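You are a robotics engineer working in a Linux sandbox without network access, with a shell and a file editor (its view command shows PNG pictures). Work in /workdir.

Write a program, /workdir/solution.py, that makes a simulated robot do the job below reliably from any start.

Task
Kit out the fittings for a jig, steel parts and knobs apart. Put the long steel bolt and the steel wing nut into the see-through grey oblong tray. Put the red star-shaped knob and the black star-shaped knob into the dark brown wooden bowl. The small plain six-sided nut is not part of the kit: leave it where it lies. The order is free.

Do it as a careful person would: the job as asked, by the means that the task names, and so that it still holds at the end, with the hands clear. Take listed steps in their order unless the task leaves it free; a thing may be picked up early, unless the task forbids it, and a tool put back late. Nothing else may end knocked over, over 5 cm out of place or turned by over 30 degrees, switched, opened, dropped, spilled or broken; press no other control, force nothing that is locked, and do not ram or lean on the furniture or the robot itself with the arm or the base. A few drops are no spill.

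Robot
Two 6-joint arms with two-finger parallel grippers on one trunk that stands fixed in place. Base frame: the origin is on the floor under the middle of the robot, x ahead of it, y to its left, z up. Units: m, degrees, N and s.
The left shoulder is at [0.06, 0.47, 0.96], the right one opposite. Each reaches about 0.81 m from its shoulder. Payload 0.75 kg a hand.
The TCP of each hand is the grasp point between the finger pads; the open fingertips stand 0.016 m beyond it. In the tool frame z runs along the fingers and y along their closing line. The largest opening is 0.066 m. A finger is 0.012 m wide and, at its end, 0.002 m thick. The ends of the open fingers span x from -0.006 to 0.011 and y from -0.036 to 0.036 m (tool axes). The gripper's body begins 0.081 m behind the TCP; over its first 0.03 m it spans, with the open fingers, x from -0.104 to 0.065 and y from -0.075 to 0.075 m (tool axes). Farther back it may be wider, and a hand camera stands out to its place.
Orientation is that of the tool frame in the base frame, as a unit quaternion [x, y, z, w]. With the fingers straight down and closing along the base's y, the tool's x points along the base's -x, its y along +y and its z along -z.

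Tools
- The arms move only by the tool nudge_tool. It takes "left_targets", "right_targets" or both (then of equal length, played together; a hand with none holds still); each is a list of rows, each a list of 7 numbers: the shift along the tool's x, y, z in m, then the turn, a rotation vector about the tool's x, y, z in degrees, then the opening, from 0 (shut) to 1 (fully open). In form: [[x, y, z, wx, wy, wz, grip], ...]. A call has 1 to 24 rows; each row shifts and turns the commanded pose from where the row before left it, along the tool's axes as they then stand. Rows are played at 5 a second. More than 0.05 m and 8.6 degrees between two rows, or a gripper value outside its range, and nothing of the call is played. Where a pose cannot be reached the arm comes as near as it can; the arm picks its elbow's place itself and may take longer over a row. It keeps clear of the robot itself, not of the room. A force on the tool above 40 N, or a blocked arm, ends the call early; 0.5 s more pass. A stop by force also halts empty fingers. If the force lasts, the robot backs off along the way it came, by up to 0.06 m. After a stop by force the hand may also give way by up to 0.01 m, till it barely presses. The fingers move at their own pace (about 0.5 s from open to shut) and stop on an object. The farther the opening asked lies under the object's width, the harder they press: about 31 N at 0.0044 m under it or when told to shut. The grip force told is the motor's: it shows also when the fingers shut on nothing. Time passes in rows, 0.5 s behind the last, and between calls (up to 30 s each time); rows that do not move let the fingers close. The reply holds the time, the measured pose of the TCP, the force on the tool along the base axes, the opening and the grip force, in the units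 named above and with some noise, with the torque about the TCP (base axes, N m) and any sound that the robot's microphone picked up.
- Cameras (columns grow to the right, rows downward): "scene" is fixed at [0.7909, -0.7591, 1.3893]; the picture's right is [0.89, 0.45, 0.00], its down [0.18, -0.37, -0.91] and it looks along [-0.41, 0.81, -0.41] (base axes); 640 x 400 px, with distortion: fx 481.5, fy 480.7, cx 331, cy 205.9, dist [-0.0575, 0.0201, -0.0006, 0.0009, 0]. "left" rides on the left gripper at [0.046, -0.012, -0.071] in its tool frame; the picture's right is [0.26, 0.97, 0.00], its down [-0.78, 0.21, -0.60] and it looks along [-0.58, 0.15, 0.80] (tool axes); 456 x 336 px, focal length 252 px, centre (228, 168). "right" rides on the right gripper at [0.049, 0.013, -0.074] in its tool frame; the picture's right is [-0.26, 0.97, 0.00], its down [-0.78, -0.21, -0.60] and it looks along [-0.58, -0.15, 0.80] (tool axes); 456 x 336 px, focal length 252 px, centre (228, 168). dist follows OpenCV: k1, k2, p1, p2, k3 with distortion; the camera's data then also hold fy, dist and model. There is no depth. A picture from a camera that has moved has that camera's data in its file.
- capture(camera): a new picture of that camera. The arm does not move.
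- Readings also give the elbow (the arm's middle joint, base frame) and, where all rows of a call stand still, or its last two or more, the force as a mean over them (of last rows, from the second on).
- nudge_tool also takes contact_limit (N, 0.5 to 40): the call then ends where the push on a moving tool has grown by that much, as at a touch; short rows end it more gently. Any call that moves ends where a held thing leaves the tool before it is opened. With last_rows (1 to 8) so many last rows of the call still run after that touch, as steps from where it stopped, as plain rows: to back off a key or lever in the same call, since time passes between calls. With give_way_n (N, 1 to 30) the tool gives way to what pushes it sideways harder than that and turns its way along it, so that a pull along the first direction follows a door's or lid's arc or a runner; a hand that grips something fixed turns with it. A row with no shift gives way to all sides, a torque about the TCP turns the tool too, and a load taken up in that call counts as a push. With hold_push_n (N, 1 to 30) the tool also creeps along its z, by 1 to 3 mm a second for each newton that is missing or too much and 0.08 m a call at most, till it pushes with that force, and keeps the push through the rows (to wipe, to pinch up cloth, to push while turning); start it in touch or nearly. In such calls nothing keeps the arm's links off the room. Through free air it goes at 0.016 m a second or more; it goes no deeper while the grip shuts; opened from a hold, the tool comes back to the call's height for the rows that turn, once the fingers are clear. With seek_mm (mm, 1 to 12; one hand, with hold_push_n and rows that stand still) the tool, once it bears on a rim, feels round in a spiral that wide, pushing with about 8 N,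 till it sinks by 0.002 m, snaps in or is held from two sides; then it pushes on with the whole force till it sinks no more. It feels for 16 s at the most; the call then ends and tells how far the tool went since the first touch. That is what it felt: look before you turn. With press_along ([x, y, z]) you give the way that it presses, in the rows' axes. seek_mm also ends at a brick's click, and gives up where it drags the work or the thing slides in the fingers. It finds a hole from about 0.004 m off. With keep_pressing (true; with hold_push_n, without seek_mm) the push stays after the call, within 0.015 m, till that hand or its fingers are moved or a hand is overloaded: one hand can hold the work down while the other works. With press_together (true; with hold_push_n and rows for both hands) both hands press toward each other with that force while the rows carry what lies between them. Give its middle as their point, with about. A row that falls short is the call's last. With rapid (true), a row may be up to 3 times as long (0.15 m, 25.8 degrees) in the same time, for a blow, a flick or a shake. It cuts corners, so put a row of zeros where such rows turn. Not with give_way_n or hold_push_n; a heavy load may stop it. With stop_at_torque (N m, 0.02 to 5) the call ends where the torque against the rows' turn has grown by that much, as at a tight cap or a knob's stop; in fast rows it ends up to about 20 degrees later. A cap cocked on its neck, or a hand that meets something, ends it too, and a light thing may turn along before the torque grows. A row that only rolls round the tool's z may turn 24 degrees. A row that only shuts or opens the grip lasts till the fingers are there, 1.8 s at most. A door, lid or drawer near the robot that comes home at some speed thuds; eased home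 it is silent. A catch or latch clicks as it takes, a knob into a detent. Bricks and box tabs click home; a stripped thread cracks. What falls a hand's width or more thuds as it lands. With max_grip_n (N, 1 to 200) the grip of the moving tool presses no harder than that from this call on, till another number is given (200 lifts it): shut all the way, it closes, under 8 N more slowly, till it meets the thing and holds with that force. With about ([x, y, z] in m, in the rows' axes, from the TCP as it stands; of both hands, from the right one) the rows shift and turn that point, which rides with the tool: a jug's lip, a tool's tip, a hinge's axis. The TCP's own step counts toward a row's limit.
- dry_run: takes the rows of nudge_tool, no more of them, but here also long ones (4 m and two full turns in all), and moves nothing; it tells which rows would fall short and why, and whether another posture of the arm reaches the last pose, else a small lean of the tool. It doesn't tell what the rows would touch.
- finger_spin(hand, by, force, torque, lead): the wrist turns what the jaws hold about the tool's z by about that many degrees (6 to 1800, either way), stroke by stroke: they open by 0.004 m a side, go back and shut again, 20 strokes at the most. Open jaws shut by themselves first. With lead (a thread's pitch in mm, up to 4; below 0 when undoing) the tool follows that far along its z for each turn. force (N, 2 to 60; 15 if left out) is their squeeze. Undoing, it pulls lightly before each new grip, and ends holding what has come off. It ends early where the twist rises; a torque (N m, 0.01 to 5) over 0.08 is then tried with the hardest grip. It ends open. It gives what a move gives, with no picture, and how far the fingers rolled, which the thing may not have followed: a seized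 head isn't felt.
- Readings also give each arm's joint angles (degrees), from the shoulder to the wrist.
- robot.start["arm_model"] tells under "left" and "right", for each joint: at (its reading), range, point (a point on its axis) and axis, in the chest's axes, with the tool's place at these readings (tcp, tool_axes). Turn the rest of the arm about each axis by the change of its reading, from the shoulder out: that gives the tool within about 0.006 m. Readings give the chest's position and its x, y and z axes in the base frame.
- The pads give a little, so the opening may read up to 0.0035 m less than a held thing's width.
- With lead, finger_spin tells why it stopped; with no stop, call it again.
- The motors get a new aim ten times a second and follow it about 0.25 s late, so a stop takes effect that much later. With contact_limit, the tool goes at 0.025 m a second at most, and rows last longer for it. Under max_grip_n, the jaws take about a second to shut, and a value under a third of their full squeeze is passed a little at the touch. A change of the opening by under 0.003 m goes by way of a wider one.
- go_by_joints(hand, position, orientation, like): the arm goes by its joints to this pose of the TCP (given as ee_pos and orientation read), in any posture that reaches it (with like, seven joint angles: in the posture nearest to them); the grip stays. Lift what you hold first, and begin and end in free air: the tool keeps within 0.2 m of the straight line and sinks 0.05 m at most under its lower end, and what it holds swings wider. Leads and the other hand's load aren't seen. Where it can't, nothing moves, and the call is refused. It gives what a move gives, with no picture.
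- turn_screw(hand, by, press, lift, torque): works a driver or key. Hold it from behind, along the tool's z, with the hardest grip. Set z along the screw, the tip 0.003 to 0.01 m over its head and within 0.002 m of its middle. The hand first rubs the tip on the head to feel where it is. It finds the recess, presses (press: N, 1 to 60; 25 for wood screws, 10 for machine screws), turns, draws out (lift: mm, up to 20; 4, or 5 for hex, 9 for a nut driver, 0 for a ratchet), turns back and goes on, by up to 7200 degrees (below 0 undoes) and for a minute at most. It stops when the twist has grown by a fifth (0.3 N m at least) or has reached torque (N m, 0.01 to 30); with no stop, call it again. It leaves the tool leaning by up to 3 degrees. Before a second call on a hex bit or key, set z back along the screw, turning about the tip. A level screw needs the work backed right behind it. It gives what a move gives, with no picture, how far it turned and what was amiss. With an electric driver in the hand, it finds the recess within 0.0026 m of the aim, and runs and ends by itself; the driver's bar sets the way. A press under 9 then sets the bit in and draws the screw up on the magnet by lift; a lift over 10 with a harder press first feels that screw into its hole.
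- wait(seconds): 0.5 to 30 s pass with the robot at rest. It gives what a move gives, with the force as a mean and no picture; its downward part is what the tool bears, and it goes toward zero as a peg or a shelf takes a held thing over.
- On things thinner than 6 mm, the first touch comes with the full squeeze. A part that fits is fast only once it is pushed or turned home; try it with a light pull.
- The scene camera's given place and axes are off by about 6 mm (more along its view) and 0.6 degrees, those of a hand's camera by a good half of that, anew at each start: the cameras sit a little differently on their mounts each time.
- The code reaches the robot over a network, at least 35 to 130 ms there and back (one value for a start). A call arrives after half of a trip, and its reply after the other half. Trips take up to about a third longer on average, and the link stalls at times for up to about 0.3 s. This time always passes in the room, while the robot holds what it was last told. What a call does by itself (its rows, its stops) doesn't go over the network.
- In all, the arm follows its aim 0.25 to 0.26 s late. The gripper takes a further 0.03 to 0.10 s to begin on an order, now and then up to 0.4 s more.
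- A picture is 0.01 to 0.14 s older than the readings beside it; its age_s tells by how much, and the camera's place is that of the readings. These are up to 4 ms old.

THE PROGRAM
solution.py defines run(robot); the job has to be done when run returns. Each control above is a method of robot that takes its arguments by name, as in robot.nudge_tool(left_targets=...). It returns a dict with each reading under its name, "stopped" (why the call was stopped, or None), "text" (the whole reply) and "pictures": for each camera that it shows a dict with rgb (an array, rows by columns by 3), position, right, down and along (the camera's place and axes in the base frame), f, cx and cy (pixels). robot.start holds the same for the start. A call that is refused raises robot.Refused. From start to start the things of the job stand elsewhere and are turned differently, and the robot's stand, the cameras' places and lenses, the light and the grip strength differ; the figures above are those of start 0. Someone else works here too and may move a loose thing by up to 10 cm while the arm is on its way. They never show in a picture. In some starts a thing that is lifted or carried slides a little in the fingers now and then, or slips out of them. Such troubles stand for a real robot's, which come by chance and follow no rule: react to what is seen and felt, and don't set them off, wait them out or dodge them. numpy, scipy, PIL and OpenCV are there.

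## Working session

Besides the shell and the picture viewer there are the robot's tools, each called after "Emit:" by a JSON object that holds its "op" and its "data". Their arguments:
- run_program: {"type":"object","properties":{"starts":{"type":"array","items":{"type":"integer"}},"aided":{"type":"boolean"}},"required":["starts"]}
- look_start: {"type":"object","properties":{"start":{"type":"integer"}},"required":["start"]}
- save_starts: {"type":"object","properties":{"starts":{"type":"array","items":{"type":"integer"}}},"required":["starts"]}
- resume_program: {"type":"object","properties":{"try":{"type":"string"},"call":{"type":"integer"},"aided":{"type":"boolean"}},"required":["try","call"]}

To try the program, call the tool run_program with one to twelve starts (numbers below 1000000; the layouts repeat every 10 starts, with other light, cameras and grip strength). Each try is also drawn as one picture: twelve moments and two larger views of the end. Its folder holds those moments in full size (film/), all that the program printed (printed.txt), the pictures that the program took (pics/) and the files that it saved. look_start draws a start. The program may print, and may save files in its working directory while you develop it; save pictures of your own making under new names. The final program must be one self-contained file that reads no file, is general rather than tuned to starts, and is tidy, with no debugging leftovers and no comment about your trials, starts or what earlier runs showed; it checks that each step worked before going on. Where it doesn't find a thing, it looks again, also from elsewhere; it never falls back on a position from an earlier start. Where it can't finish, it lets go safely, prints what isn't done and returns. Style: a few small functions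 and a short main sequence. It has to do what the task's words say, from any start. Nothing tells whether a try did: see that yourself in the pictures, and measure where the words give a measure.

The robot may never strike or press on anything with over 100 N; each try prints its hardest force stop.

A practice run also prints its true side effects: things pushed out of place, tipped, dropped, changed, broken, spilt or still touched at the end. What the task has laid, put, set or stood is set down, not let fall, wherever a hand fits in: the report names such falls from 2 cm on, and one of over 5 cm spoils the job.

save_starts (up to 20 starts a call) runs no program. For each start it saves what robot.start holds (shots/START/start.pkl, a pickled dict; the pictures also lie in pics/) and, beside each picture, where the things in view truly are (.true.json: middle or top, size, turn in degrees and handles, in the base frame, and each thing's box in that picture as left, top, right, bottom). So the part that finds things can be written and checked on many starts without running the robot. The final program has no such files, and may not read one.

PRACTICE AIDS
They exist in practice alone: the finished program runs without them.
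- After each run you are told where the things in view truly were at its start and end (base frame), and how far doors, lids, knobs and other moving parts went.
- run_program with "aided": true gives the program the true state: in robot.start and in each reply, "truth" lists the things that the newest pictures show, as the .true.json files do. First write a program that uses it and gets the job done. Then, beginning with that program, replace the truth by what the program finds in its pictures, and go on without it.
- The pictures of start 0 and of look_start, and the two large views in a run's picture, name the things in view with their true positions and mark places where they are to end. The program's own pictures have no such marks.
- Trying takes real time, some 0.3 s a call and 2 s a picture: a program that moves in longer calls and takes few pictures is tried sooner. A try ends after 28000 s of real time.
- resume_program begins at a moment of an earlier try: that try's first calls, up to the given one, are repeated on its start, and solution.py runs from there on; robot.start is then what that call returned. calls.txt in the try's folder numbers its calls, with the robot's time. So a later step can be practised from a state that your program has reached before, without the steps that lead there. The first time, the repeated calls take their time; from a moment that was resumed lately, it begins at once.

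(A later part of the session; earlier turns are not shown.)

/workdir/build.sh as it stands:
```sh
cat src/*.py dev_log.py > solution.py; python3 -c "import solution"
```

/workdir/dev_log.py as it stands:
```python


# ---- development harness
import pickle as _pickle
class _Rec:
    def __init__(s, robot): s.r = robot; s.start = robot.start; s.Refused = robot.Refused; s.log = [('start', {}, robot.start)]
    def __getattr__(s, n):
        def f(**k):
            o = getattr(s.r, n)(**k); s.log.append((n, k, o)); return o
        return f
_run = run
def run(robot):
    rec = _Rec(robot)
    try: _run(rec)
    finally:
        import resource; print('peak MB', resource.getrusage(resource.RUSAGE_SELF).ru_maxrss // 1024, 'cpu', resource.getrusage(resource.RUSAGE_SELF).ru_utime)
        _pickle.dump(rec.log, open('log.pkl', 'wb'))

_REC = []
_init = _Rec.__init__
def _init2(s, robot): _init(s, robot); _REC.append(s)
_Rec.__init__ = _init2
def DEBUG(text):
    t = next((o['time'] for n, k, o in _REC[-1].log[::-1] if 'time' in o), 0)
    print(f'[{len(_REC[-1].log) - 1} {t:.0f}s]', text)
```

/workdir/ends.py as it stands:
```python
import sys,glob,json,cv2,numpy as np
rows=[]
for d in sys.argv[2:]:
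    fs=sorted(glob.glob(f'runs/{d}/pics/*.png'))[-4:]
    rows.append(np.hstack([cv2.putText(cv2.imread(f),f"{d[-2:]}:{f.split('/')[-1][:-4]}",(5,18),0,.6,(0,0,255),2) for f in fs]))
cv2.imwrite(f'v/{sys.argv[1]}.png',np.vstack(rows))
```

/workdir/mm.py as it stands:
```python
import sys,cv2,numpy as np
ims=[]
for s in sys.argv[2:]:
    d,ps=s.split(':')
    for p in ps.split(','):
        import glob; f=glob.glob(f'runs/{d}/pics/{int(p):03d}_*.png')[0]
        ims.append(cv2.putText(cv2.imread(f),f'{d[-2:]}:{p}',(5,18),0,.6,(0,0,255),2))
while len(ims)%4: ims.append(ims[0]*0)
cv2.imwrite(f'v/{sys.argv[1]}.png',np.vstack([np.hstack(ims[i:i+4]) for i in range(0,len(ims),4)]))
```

View /workdir/v/a.png

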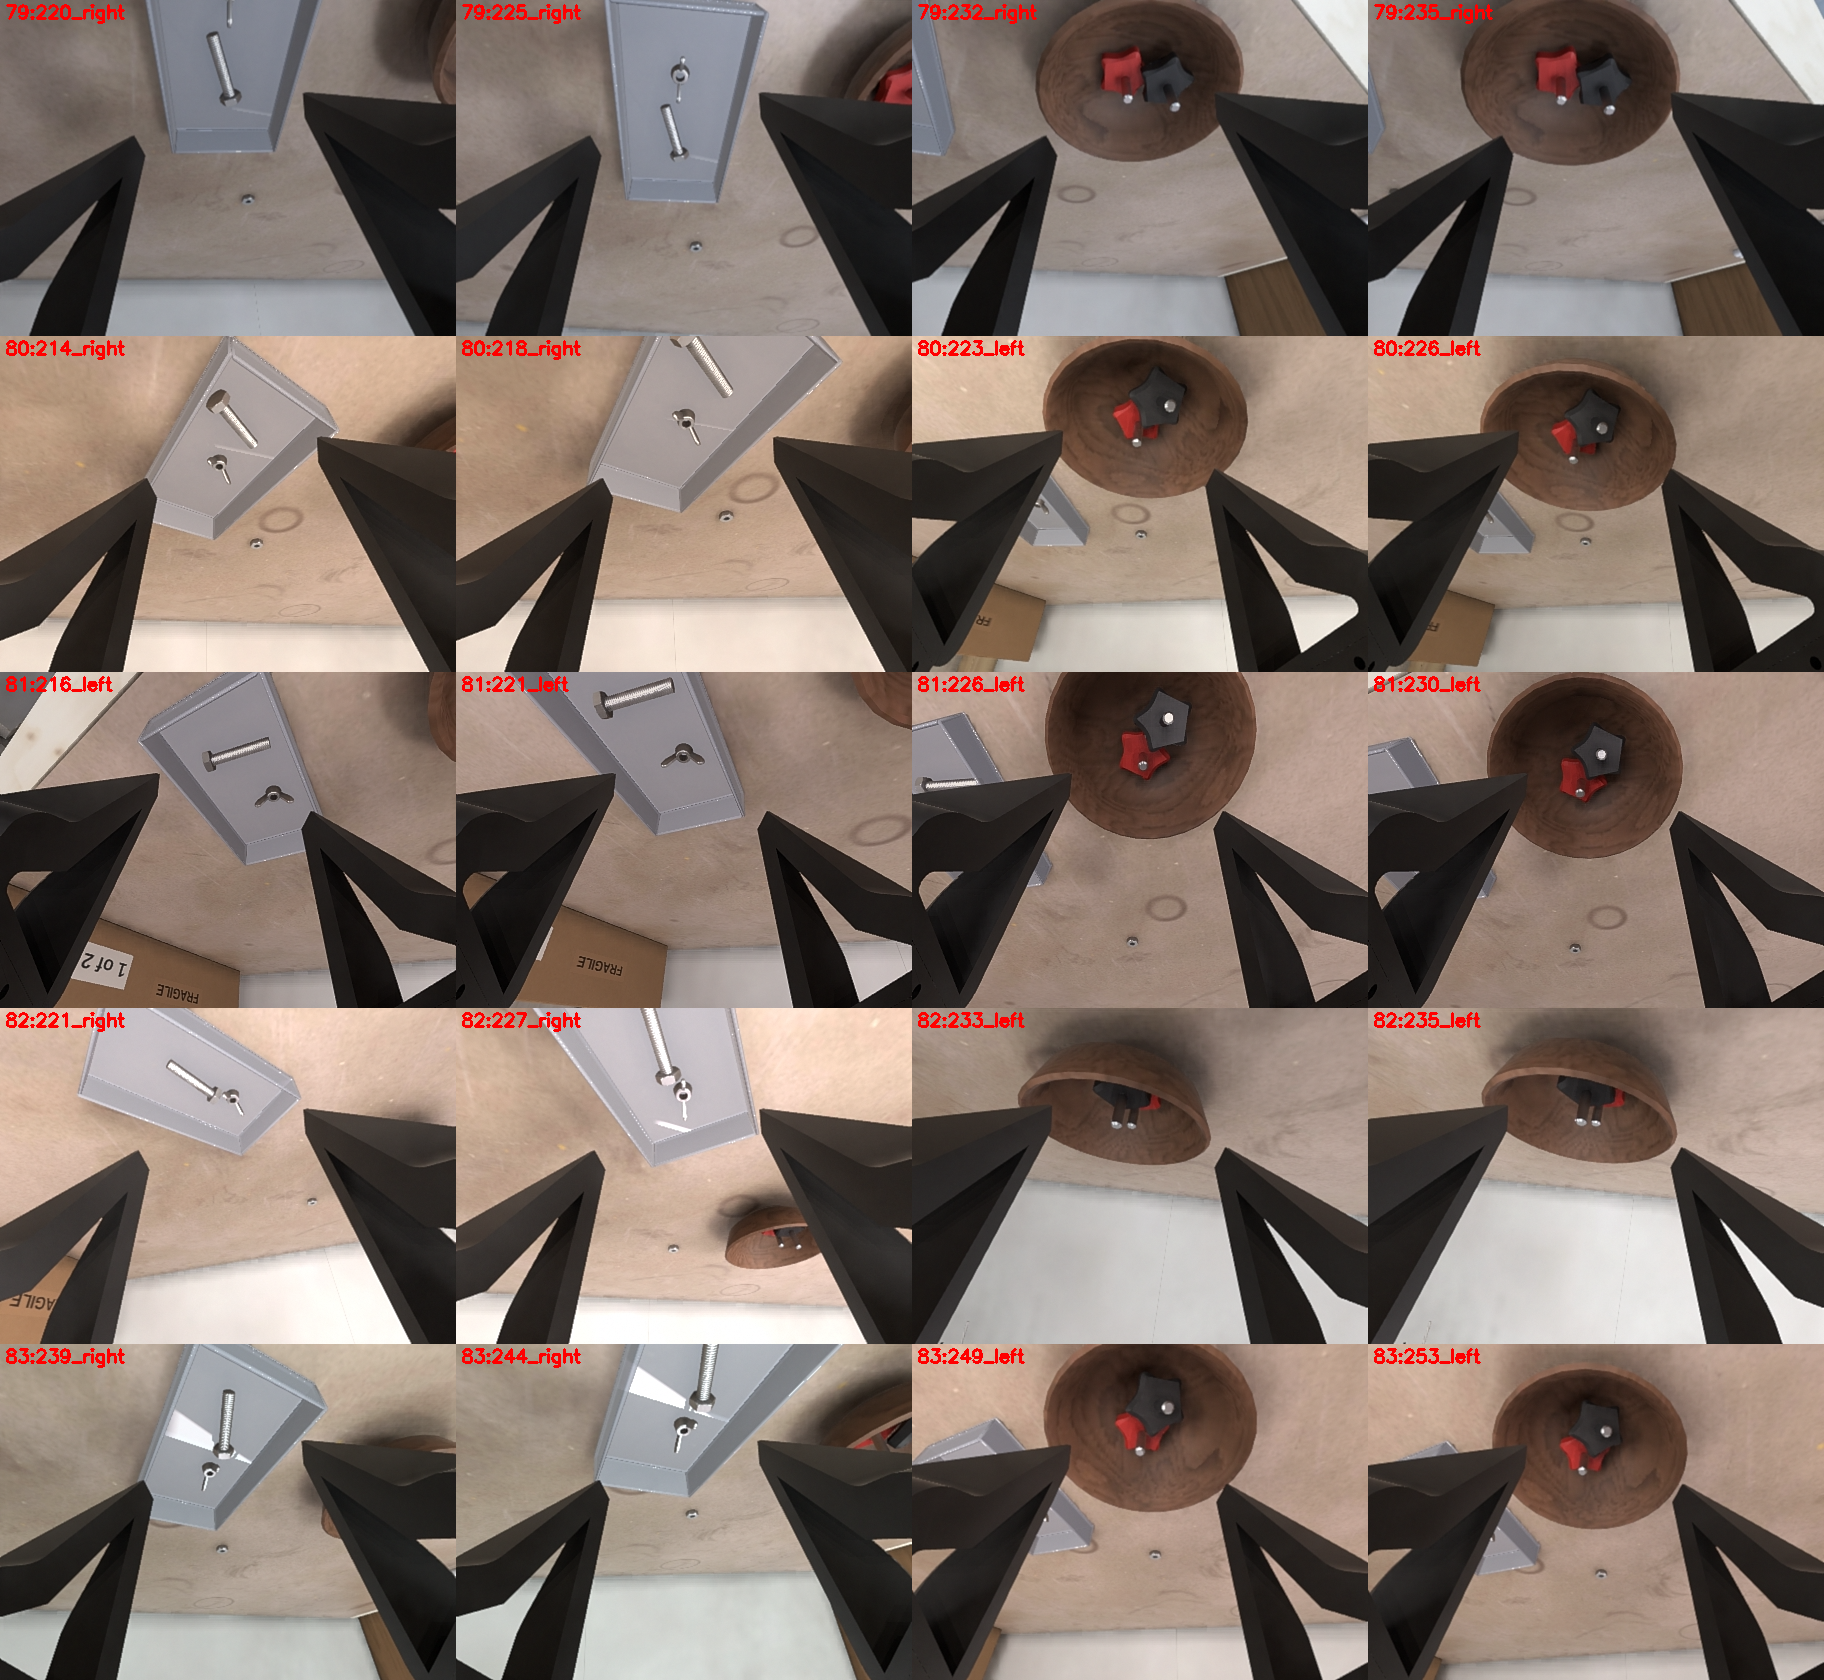

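```bash
cd /workdir && ls runs/039_start79/pics/*.png | sed -n 19,36p | xargs -n1 basename | tr '\n' ' '; P=$(ls runs/039_start79/pics/*.png | sed -n 20,27p | xargs -n1 basename | cut -c1-3 | tr '\n' ',' | sed 's/,$//'); python3 mm.py a 039_start79:$P
```

```text
040_left.png 049_left.png 051_left.png 056_left.png 057_right.png 059_left.png 060_right.png 063_left.png 064_right.png 067_left.png 068_right.png 076_left.png 079_left.png 090_right.png 097_left.png 098_right.png 101_left.png 102_right.png 
```

View /workdir/v/a.png

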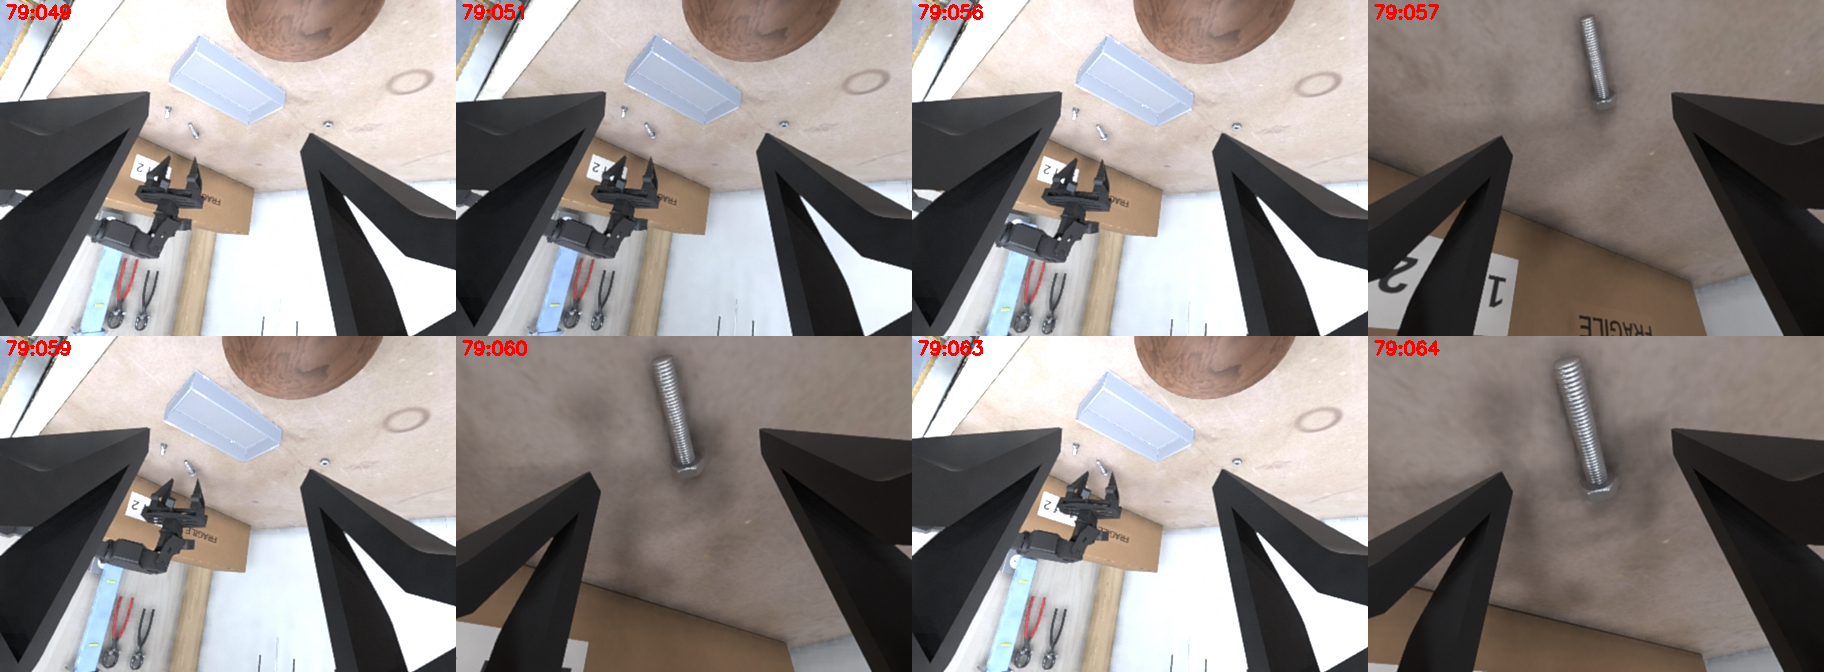

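```bash
cd /workdir && sh build.sh
```

```text
(no output)
```

Emit:
{"op": "run_program", "data": {"starts": [79], "aided": true}}

```text
start 79: the program ran to its end; ended at 272 s after 216 calls; force stops 0; side effects: none; picture: runs/040_start79/film.png
truly, at the start (base frame, m): bolt middle [0.615, -0.397, 0.939], turned 148.0 degrees; clear parts tray middle [0.526, -0.193, 0.947], turned 102.0 degrees; wing nut middle [0.523, -0.378, 0.94], turned 122.0 degrees; star knob middle [0.457, 0.187, 0.95], turned -79.0 degrees; turned walnut bowl middle [0.44, -0.01, 0.957], turned 112.0 degrees; star knob middle [0.624, 0.203, 0.95], turned 12.0 degrees; spare bar lamp middle [0.527, 0.767, 0.941], turned -172.0 degrees
truly, at the end (base frame, m): bolt middle [0.505, -0.199, 0.942], turned -150.0 degrees; clear parts tray middle [0.525, -0.196, 0.947], turned 101.0 degrees; wing nut middle [0.575, -0.181, 0.943], turned -153.0 degrees; star knob middle [0.445, -0.021, 0.956], turned -114.0 degrees; turned walnut bowl middle [0.44, -0.01, 0.957], turned 111.0 degrees; star knob middle [0.427, 0.007, 0.966], turned -12.0 degrees
truly, parts that move: end chest top drawer slides from 0 (shut) to 420 (open) mm: 0 at the start, 0 to 0 on the way, 0 at the end; end chest second drawer slides from 0 (shut) to 420 (open) mm: 0 at the start, 0 to 0 on the way, 0 at the end
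] gap 0.167
[195 246s]    go left err [2.1 1.5 6.5] turn 0.9 D 0.540 F [12.1, -17.6, 12.8] open 0.0658 
[196 247s]    go left err [-0.3 -0.4  1.1] turn 0.2 D 0.540 F [12.8, -16.7, 11.4] open 0.0658 
[197 248s]    go right err [-2.3 -1.6  1. ] turn 0.8 D 0.578 F [-14.2, -7.7, -5.5] open 0.0655 
[198 249s]    go right err [ 1.1  0.8 -0.7] turn 0.3 D 0.578 F [-4.4, -1.5, 0.7] open 0.0655 
[199 249s]   follow tray [ 0.6 -0.6 -0.4  0. ] 0.92/0.2
[199 249s]   inside wing nut 0 [ 0.58  -0.181  0.45   0.002] 0.56/1.0 [array([0., 0., 0.])]
[199 249s]   way left [0.26 0.17 1.23] gap 0.145
[200 252s]    go left err [-0.4  7.3  3.9] turn 1.3 D 0.511 F [7.3, -7.3, 8.7] open 0.0658 
[201 253s]    go left err [ 2.9 -1.1 -6.2] turn 1.2 D 0.511 F [-5.9, 10.7, -13.1] open 0.0658 
[202 254s]    go left err [-1.8  1.7  6.3] turn 1.0 D 0.511 F [0.9, 1.0, -8.5] open 0.0658 
[203 256s]    go right err [ 1.8 -0.5  0.8] turn 0.7 D 0.555 F [17.3, 18.7, 9.7] open 0.0655 
[204 257s]    go right err [-2.1 -1.9 -2.5] turn 0.5 D 0.555 F [14.3, 15.4, 4.9] open 0.0655 
[205 257s]   follow bowl [-0.5 -3.6  0.   0. ] 0.79/1.0
[205 257s]   inside red knob 0 [ 0.444 -0.027  0.     0.01 ] 0.85/0.8 [array([  0., -12.,   0.])]
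[205 257s]   peeps True
[205 257s]   way left [0.26 0.19 1.23] gap 0.147
[206 259s]    go left err [-1.6  0.9  6.2] turn 1.3 D 0.504 F [5.8, -10.4, 13.0] open 0.0658 
[207 260s]    go left err [ 1.7 -2.8 -5.1] turn 1.1 D 0.504 F [1.9, -0.9, 8.5] open 0.0658 
[208 261s]    go right err [-3.7 -1.9 12.6] turn 1.0 D 0.561 F [-12.8, -17.9, -11.4] open 0.0655 
[209 262s]    go right err [-1.1  3.  -0.5] turn 0.4 D 0.561 F [0.6, 0.7, 5.5] open 0.0655 
[210 262s]   follow bowl [-0.5 -0.5  0.   0. ] 0.80/0.9
[210 262s]   inside black knob 0 [0.437 0.008 0.    0.01 ] 0.79/1.0 [array([-1.,  8.,  0.])]
[211 266s]    go right err [ 4.4 -2.1 11. ] turn 2.1 D 0.476 F [10.5, 6.8, 8.1] open 0.0655 
[212 267s]    go right err [ 1.2 -2.1  0.5] turn 0.6 D 0.476 F [8.1, 2.7, 9.5] open 0.0655 
[213 268s]    go right err [-0.3  0.4 -1.1] turn 0.2 D 0.476 F [1.1, -0.5, 1.4] open 0.0655 
[214 270s]    go left err [0.4 8.9 0.3] turn 2.2 D 0.475 F [5.2, -3.6, 7.8] open 0.0658 
[215 271s]    go left err [-0.8  1.3  2.9] turn 1.0 D 0.475 F [-8.4, 6.0, -12.2] open 0.0658 
[216 272s]    go left err [ 0.  -1.  -0.1] turn 0.2 D 0.475 F [-9.0, 4.9, -12.3] open 0.0658 
The bolt is in the tray.
The wing nut is in the tray.
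The red knob is in the bowl.
The black knob is in the bowl.
peak MB 293 cpu 36.063605
```

```bash
cd /workdir && cp final_v4.py solution.py; grep -v "    go " runs/040_start79/printed.txt | cut -c1-170 | sed -n 1,70p
```

```text
[34 46s] extent 0.312 -0.553 0.568
[34 46s]   cand tray 0 [ 0.529 -0.194  0.173  0.   ] 0.92/1.6
[34 46s]   cand bowl 0 [ 0.445 -0.009  0.     0.   ] 0.91/2.8
[34 46s]   cand red knob 0 [0.461 0.19  0.    0.   ] 0.80/2.5
[34 46s]   cand black knob 0 [0.626 0.205 0.    0.   ] 0.81/2.8
[34 46s]   cand nut 0 [ 0.744 -0.104  0.     0.   ] 0.78/3.0
[34 46s]   cand bolt 0 [ 0.62  -0.402  2.593  0.   ] 0.74/2.6
[34 46s]   cand wing nut 0 [ 0.526 -0.378  2.143  0.   ] 0.71/3.0
[34 46s]  grasp bolt right margin 3 tilt 12 heading -28 yaw 149 open 0.066 D 0.562
[34 46s]   way left [0.35 0.03 1.19] gap 0.238
[40 65s]   follow tray [-2.6  0.   4.3  0. ] 0.91/1.0
[41 65s]   follow bolt [ 2.2  0.  -0.7  0. ] 0.72/1.0
[43 67s]   follow tray [ 2.6 -0.6  1.8  0. ] 0.93/1.0
[44 67s]   follow bolt [0.9 0.  1.4 0. ] -0.02/1.0
[44 67s]   cand bolt 0 [ 0.58  -0.48   2.793  0.   ] 0.82/0.8
bolt: it is not where it was
[47 72s]  grasp bolt right margin 3 tilt 24 heading -26 yaw 160 open 0.066 D 0.478
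[47 72s]   way left [0.35 0.03 1.19] gap 0.349
[52 77s]   follow tray [-3.9  0.   5.   0. ] 0.93/0.9
[53 77s]   follow bolt [-1.8 -5.3 -2.1  0. ] 0.65/1.0
[55 80s]   follow tray [-1.9  0.   1.4  0. ] 0.93/1.0
[56 80s]   follow bolt [0. 0. 0. 0.] 0.59/1.0
[58 82s]   follow tray [3.2 0.  2.9 0. ] 0.94/1.0
[59 82s]   follow bolt [0.  3.5 0.  0. ] 0.57/1.0
[61 84s]   follow tray [-2.6  0.6  2.5  0. ] 0.92/1.0
[62 84s]   follow bolt [0. 0. 0. 0.] 0.60/1.0
[63 85s]  gripped bolt 0.008 28.9 at [ 3.5  1.4 10. ]
[63 85s]  release cost 6.0 tilt 24 load [-0.018 -0.003  0.012] bottom 0.004 D 0.480 back 0.000 wide 0.000
[63 85s]   way left [0.35 0.03 1.19] gap 0.161
[68 96s]   follow tray [0.  0.  2.9 0. ] 0.93/1.0
[72 100s]   follow tray [ 1.3 -2.6  2.1  0. ] 0.94/0.7
[76 105s]   way left [0.33 0.03 1.2 ] gap 0.164
[81 110s]   follow tray [-1.3 -1.3  2.9  0. ] 0.93/0.8
[81 110s]   inside bolt 0 [ 5.16e-01 -1.94e-01  3.69e+00  2.00e-03] 0.58/1.0 [array([3., 0., 2.])]
[81 110s]  grasp wing nut right margin 3 tilt 10 heading -54 yaw 123 open 0.066 D 0.496
[81 110s]   way left [0.34 0.02 1.19] gap 0.154
[87 118s]   follow tray [ 2.6  0.  -2.9  0. ] 0.90/1.0
[88 118s]   follow wing nut [0.5 0.  0.  0. ] 0.78/1.0
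[90 121s]   follow tray [-1.3  0.  -0.4  0. ] 0.91/1.0
[91 121s]   follow wing nut [ 0.   0.  -1.4  0. ] 0.75/1.0
[93 123s]   follow tray [-1.9  0.6 -3.9  0. ] 0.91/0.9
[94 123s]   follow wing nut [0. 0. 0. 0.] 0.71/1.0
[96 125s]   follow tray [ 5.1  0.  -0.4  0. ] 0.91/1.0
[97 125s]   follow wing nut [0. 0. 0. 0.] 0.67/1.0
[98 127s]  gripped wing nut 0.0115 28.5 at [ 4.2 -0.9 12.7]
[98 127s]  release cost 7.1 tilt 16 load [0.053 0.012 0.013] bottom 0.004 D 0.569 back 0.011 wide 0.004
[98 127s]   way left [0.34 0.02 1.19] gap 0.183
[102 135s]   follow tray [ 5.1  0.  -2.9  0. ] 0.92/1.0
[105 138s]   follow tray [ 5.1 -1.9 -1.8  0. ] 0.93/0.8
[109 144s]   way left [0.37 0.04 1.17] gap 0.186
[116 150s]   follow tray [ 0.  -1.3 -0.7  0. ] 0.92/0.2
[116 150s]   inside wing nut 0 [ 0.579 -0.181  0.423  0.002] 0.55/1.0 [array([-1., -0.,  2.])]
[116 150s]  grasp red knob left margin 3 tilt 22 heading -35 yaw 0 open 0.066 D 0.457
[116 150s]   way right [ 0.26 -0.19  1.21] gap 0.153
[121 159s]   follow bowl [-2.7 -2.3  0.   0. ] 0.90/1.0
[122 159s]   follow red knob [-0.6  0.   0.   0. ] 0.86/1.0
[125 162s]   follow bowl [-1.8 -1.8  0.   0. ] 0.90/1.0
[126 162s]   follow red knob [ 0.  -0.6  0.   0. ] 0.87/1.0
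[128 164s]   follow bowl [-2.7 -2.7  0.   0. ] 0.90/1.0
[129 164s]   follow red knob [0. 0. 0. 0.] 0.86/1.0
[133 168s]   follow bowl [-2.3 -1.4  0.   0. ] 0.91/1.0
[134 168s]   follow red knob [0. 0. 0. 0.] 0.86/1.0
[135 170s]  gripped red knob 0.0064 29.1 at [ 2.1 -0.6  8.1]
[135 170s]  release cost 15.0 tilt 32 load [ 0.01  -0.02   0.026] bottom 0.009 D 0.565 back 0.013 wide 0.018
[135 170s]   way right [ 0.26 -0.19  1.21] gap 0.148
[139 178s]   follow bowl [-1.8 -0.5  0.   0. ] 0.80/1.0
[144 184s]   follow bowl [ 1.8 -3.6  0.   0. ] 0.74/0.7
[148 190s]   way right [ 0.26 -0.21  1.22] gap 0.148
[153 194s]   follow bowl [-3.2  1.4  0.   0. ] 0.86/0.9
[153 194s]   inside red knob 0 [ 0.444 -0.015  0.     0.01 ] 0.91/1.0 [array([-12.,  15.,  10.])]
```

Emit:
{"op": "run_program", "data": {"starts": [84,85,86,87,88]}}

```text
start 84: the program ran to its end; ended at 267 s after 206 calls; force stops 0; side effects: none; picture: runs/041_start84/film.png
truly, at the start (base frame, m): bolt middle [0.411, -0.401, 0.939], turned -48.0 degrees; clear parts tray middle [0.453, -0.252, 0.947], turned -153.0 degrees; wing nut middle [0.612, -0.248, 0.94], turned 146.0 degrees; star knob middle [0.369, 0.186, 0.95], turned -131.0 degrees; turned walnut bowl middle [0.406, -0.033, 0.957], turned -16.0 degrees; star knob middle [0.504, 0.178, 0.95], turned 10.0 degrees; spare bar lamp middle [0.527, 0.667, 0.941], turned -172.0 degrees; nut middle [0.607, -0.1, 0.934], turned -180.0 degrees
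truly, at the end (base frame, m): bolt middle [0.539, -0.303, 0.942], turned 19.0 degrees; clear parts tray middle [0.522, -0.27, 0.947], turned -154.0 degrees; wing nut middle [0.538, -0.256, 0.943], turned -150.0 degrees; star knob middle [0.413, -0.027, 0.956], turned -157.0 degrees; turned walnut bowl middle [0.405, -0.033, 0.957], turned -18.0 degrees; star knob middle [0.386, -0.022, 0.968], turned 28.0 degrees; nut middle [0.607, -0.1, 0.934], turned -180.0 degrees; spare bar lamp middle [0.527, 0.667, 0.941], turned -172.0 degrees
truly, parts that move: narrow chest top drawer slides from 0 (shut) to 420 (open) mm: 0 at the start, 0 to 0 on the way, 0 at the end; end chest top drawer slides from 0 (shut) to 420 (open) mm: 0 at the start, 0 to 0 on the way, 0 at the end; end chest second drawer slides from 0 (shut) to 420 (open) mm: 0 at the start, 0 to 0 on the way, 0 at the end
bolt: the tray is not where it was
The bolt is in the tray.
The wing nut is in the tray.
The red knob is in the bowl.
The black knob is in the bowl.

start 85: the program ran to its end; ended at 249 s after 199 calls; force stops 0; side effects: none; picture: runs/041_start85/film.png
truly, at the start (base frame, m): bolt middle [0.474, -0.334, 0.939], turned -48.0 degrees; clear parts tray middle [0.519, -0.082, 0.948], turned 93.0 degrees; wing nut middle [0.544, -0.295, 0.94], turned 58.0 degrees; star knob middle [0.553, 0.294, 0.95], turned -166.0 degrees; turned walnut bowl middle [0.488, 0.073, 0.957], turned -99.0 degrees; star knob middle [0.631, 0.296, 0.95], turned 116.0 degrees
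truly, at the end (base frame, m): bolt middle [0.473, -0.088, 0.942], turned 21.0 degrees; clear parts tray middle [0.519, -0.082, 0.948], turned 93.0 degrees; wing nut middle [0.554, -0.081, 0.943], turned 16.0 degrees; star knob middle [0.495, 0.066, 0.956], turned 176.0 degrees; turned walnut bowl middle [0.488, 0.073, 0.957], turned -99.0 degrees; star knob middle [0.471, 0.093, 0.963], turned 89.0 degrees
truly, parts that move: end chest top drawer slides from 0 (shut) to 420 (open) mm: 0 at the start, 0 to 0 on the way, 0 at the end; end chest second drawer slides from 0 (shut) to 420 (open) mm: 0 at the start, 0 to 0 on the way, 0 at the end; narrow chest top drawer slides from 0 (shut) to 420 (open) mm: 0 at the start, 0 to 0 on the way, 0 at the end
red knob: it is not where it was
The bolt is in the tray.
The wing nut is in the tray.
The red knob is in the bowl.
The black knob is in the bowl.

start 86: the program ran to its end; ended at 258 s after 203 calls; force stops 0; side effects: none; picture: runs/041_start86/film.png
truly, at the start (base frame, m): bolt middle [0.369, -0.3, 0.939], turned -121.0 degrees; clear parts tray middle [0.404, -0.151, 0.948], turned -58.0 degrees; wing nut middle [0.566, -0.245, 0.94], turned -49.0 degrees; star knob middle [0.376, 0.218, 0.95], turned -40.0 degrees; turned walnut bowl middle [0.379, 0.03, 0.957], turned 180.0 degrees; star knob middle [0.479, 0.15, 0.95], turned 14.0 degrees; nut middle [0.559, -0.05, 0.934], turned 180.0 degrees
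truly, at the end (base frame, m): bolt middle [0.369, -0.171, 0.942], turned -136.0 degrees; clear parts tray middle [0.404, -0.151, 0.948], turned -58.0 degrees; wing nut middle [0.431, -0.132, 0.943], turned 40.0 degrees; star knob middle [0.386, 0.015, 0.956], turned -85.0 degrees; turned walnut bowl middle [0.379, 0.03, 0.957], turned -180.0 degrees; star knob middle [0.378, 0.053, 0.963], turned -11.0 degrees; nut middle [0.559, -0.05, 0.934], turned 180.0 degrees
truly, parts that move: end chest top drawer slides from 0 (shut) to 420 (open) mm: 0 at the start, 0 to 0 on the way, 0 at the end
red knob: it is not where it was
The bolt is in the tray.
The wing nut is in the tray.
The red knob is in the bowl.
The black knob is in the bowl.

start 87: the program ran to its end; ended at 261 s after 203 calls; force stops 0; side effects: none; picture: runs/041_start87/film.png
truly, at the start (base frame, m): bolt middle [0.455, -0.292, 0.939], turned 153.0 degrees; clear parts tray middle [0.448, -0.049, 0.947], turned 170.0 degrees; wing nut middle [0.6, -0.167, 0.94], turned 6.0 degrees; star knob middle [0.512, 0.36, 0.95], turned -39.0 degrees; turned walnut bowl middle [0.506, 0.142, 0.957], turned 93.0 degrees; star knob middle [0.745, 0.245, 0.95], turned -26.0 degrees
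truly, at the end (base frame, m): bolt middle [0.441, -0.084, 0.942], turned -136.0 degrees; clear parts tray middle [0.448, -0.05, 0.947], turned 170.0 degrees; wing nut middle [0.469, -0.015, 0.943], turned 28.0 degrees; star knob middle [0.516, 0.135, 0.956], turned -61.0 degrees; turned walnut bowl middle [0.506, 0.142, 0.957], turned 94.0 degrees; star knob middle [0.48, 0.138, 0.964], turned -68.0 degrees; end chest top drawer middle [0.514, -0.38, 0.785], slid to 0.0 (shut 0.0, open 0.42)
truly, parts that move: end chest top drawer slides from 0 (shut) to 420 (open) mm: 0 at the start, 0 to 0 on the way, 0 at the end; end chest second drawer slides from 0 (shut) to 420 (open) mm: 0 at the start, 0 to 0 on the way, 0 at the end; end chest third drawer slides from 0 (shut) to 420 (open) mm: 0 at the start, 0 to 0 on the way, 0 at the end
The bolt is in the tray.
The wing nut is in the tray.
The red knob is in the bowl.
The black knob is in the bowl.

start 88: the program ran to its end; ended at 248 s after 200 calls; force stops 0; side effects: none; picture: runs/041_start88/film.png
truly, at the start (base frame, m): bolt middle [0.485, -0.358, 0.939], turned -124.0 degrees; clear parts tray middle [0.403, -0.12, 0.948], turned -120.0 degrees; wing nut middle [0.424, -0.275, 0.94], turned -156.0 degrees; star knob middle [0.368, 0.223, 0.95], turned -146.0 degrees; turned walnut bowl middle [0.533, 0.088, 0.957], turned 83.0 degrees; star knob middle [0.622, 0.282, 0.95], turned 10.0 degrees; spare bar lamp middle [0.528, 0.767, 0.941], turned -172.0 degrees
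truly, at the end (base frame, m): bolt middle [0.431, -0.139, 0.942], turned -139.0 degrees; clear parts tray middle [0.403, -0.12, 0.948], turned -120.0 degrees; wing nut middle [0.394, -0.1, 0.943], turned -131.0 degrees; star knob middle [0.545, 0.078, 0.956], turned -157.0 degrees; turned walnut bowl middle [0.534, 0.087, 0.957], turned 86.0 degrees; star knob middle [0.514, 0.096, 0.964], turned -21.0 degrees
truly, parts that move: end chest top drawer slides from 0 (shut) to 420 (open) mm: 0 at the start, 0 to 0 on the way, 0 at the end; end chest second drawer slides from 0 (shut) to 420 (open) mm: 0 at the start, 0 to 0 on the way, 0 at the end
bolt: it is not where it was
The bolt is in the tray.
The wing nut is in the tray.
The red knob is in the bowl.
The black knob is in the bowl.
```

```bash
cd /workdir && python3 ends.py a 041_start84 041_start85 041_start86 041_start87 041_start88; P=$(ls runs/041_start84/pics/*.png | sed -n 20,27p | xargs -n1 basename | cut -c1-3 | tr '\n' ',' | sed 's/,$//'); Q=$(ls runs/039_start83/pics/*.png | sed -n 26,33p | xargs -n1 basename | cut -c1-3 | tr '\n' ',' | sed 's/,$//'); python3 mm.py b 041_start84:$P 039_start83:$Q
```

```text
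(no output)
```

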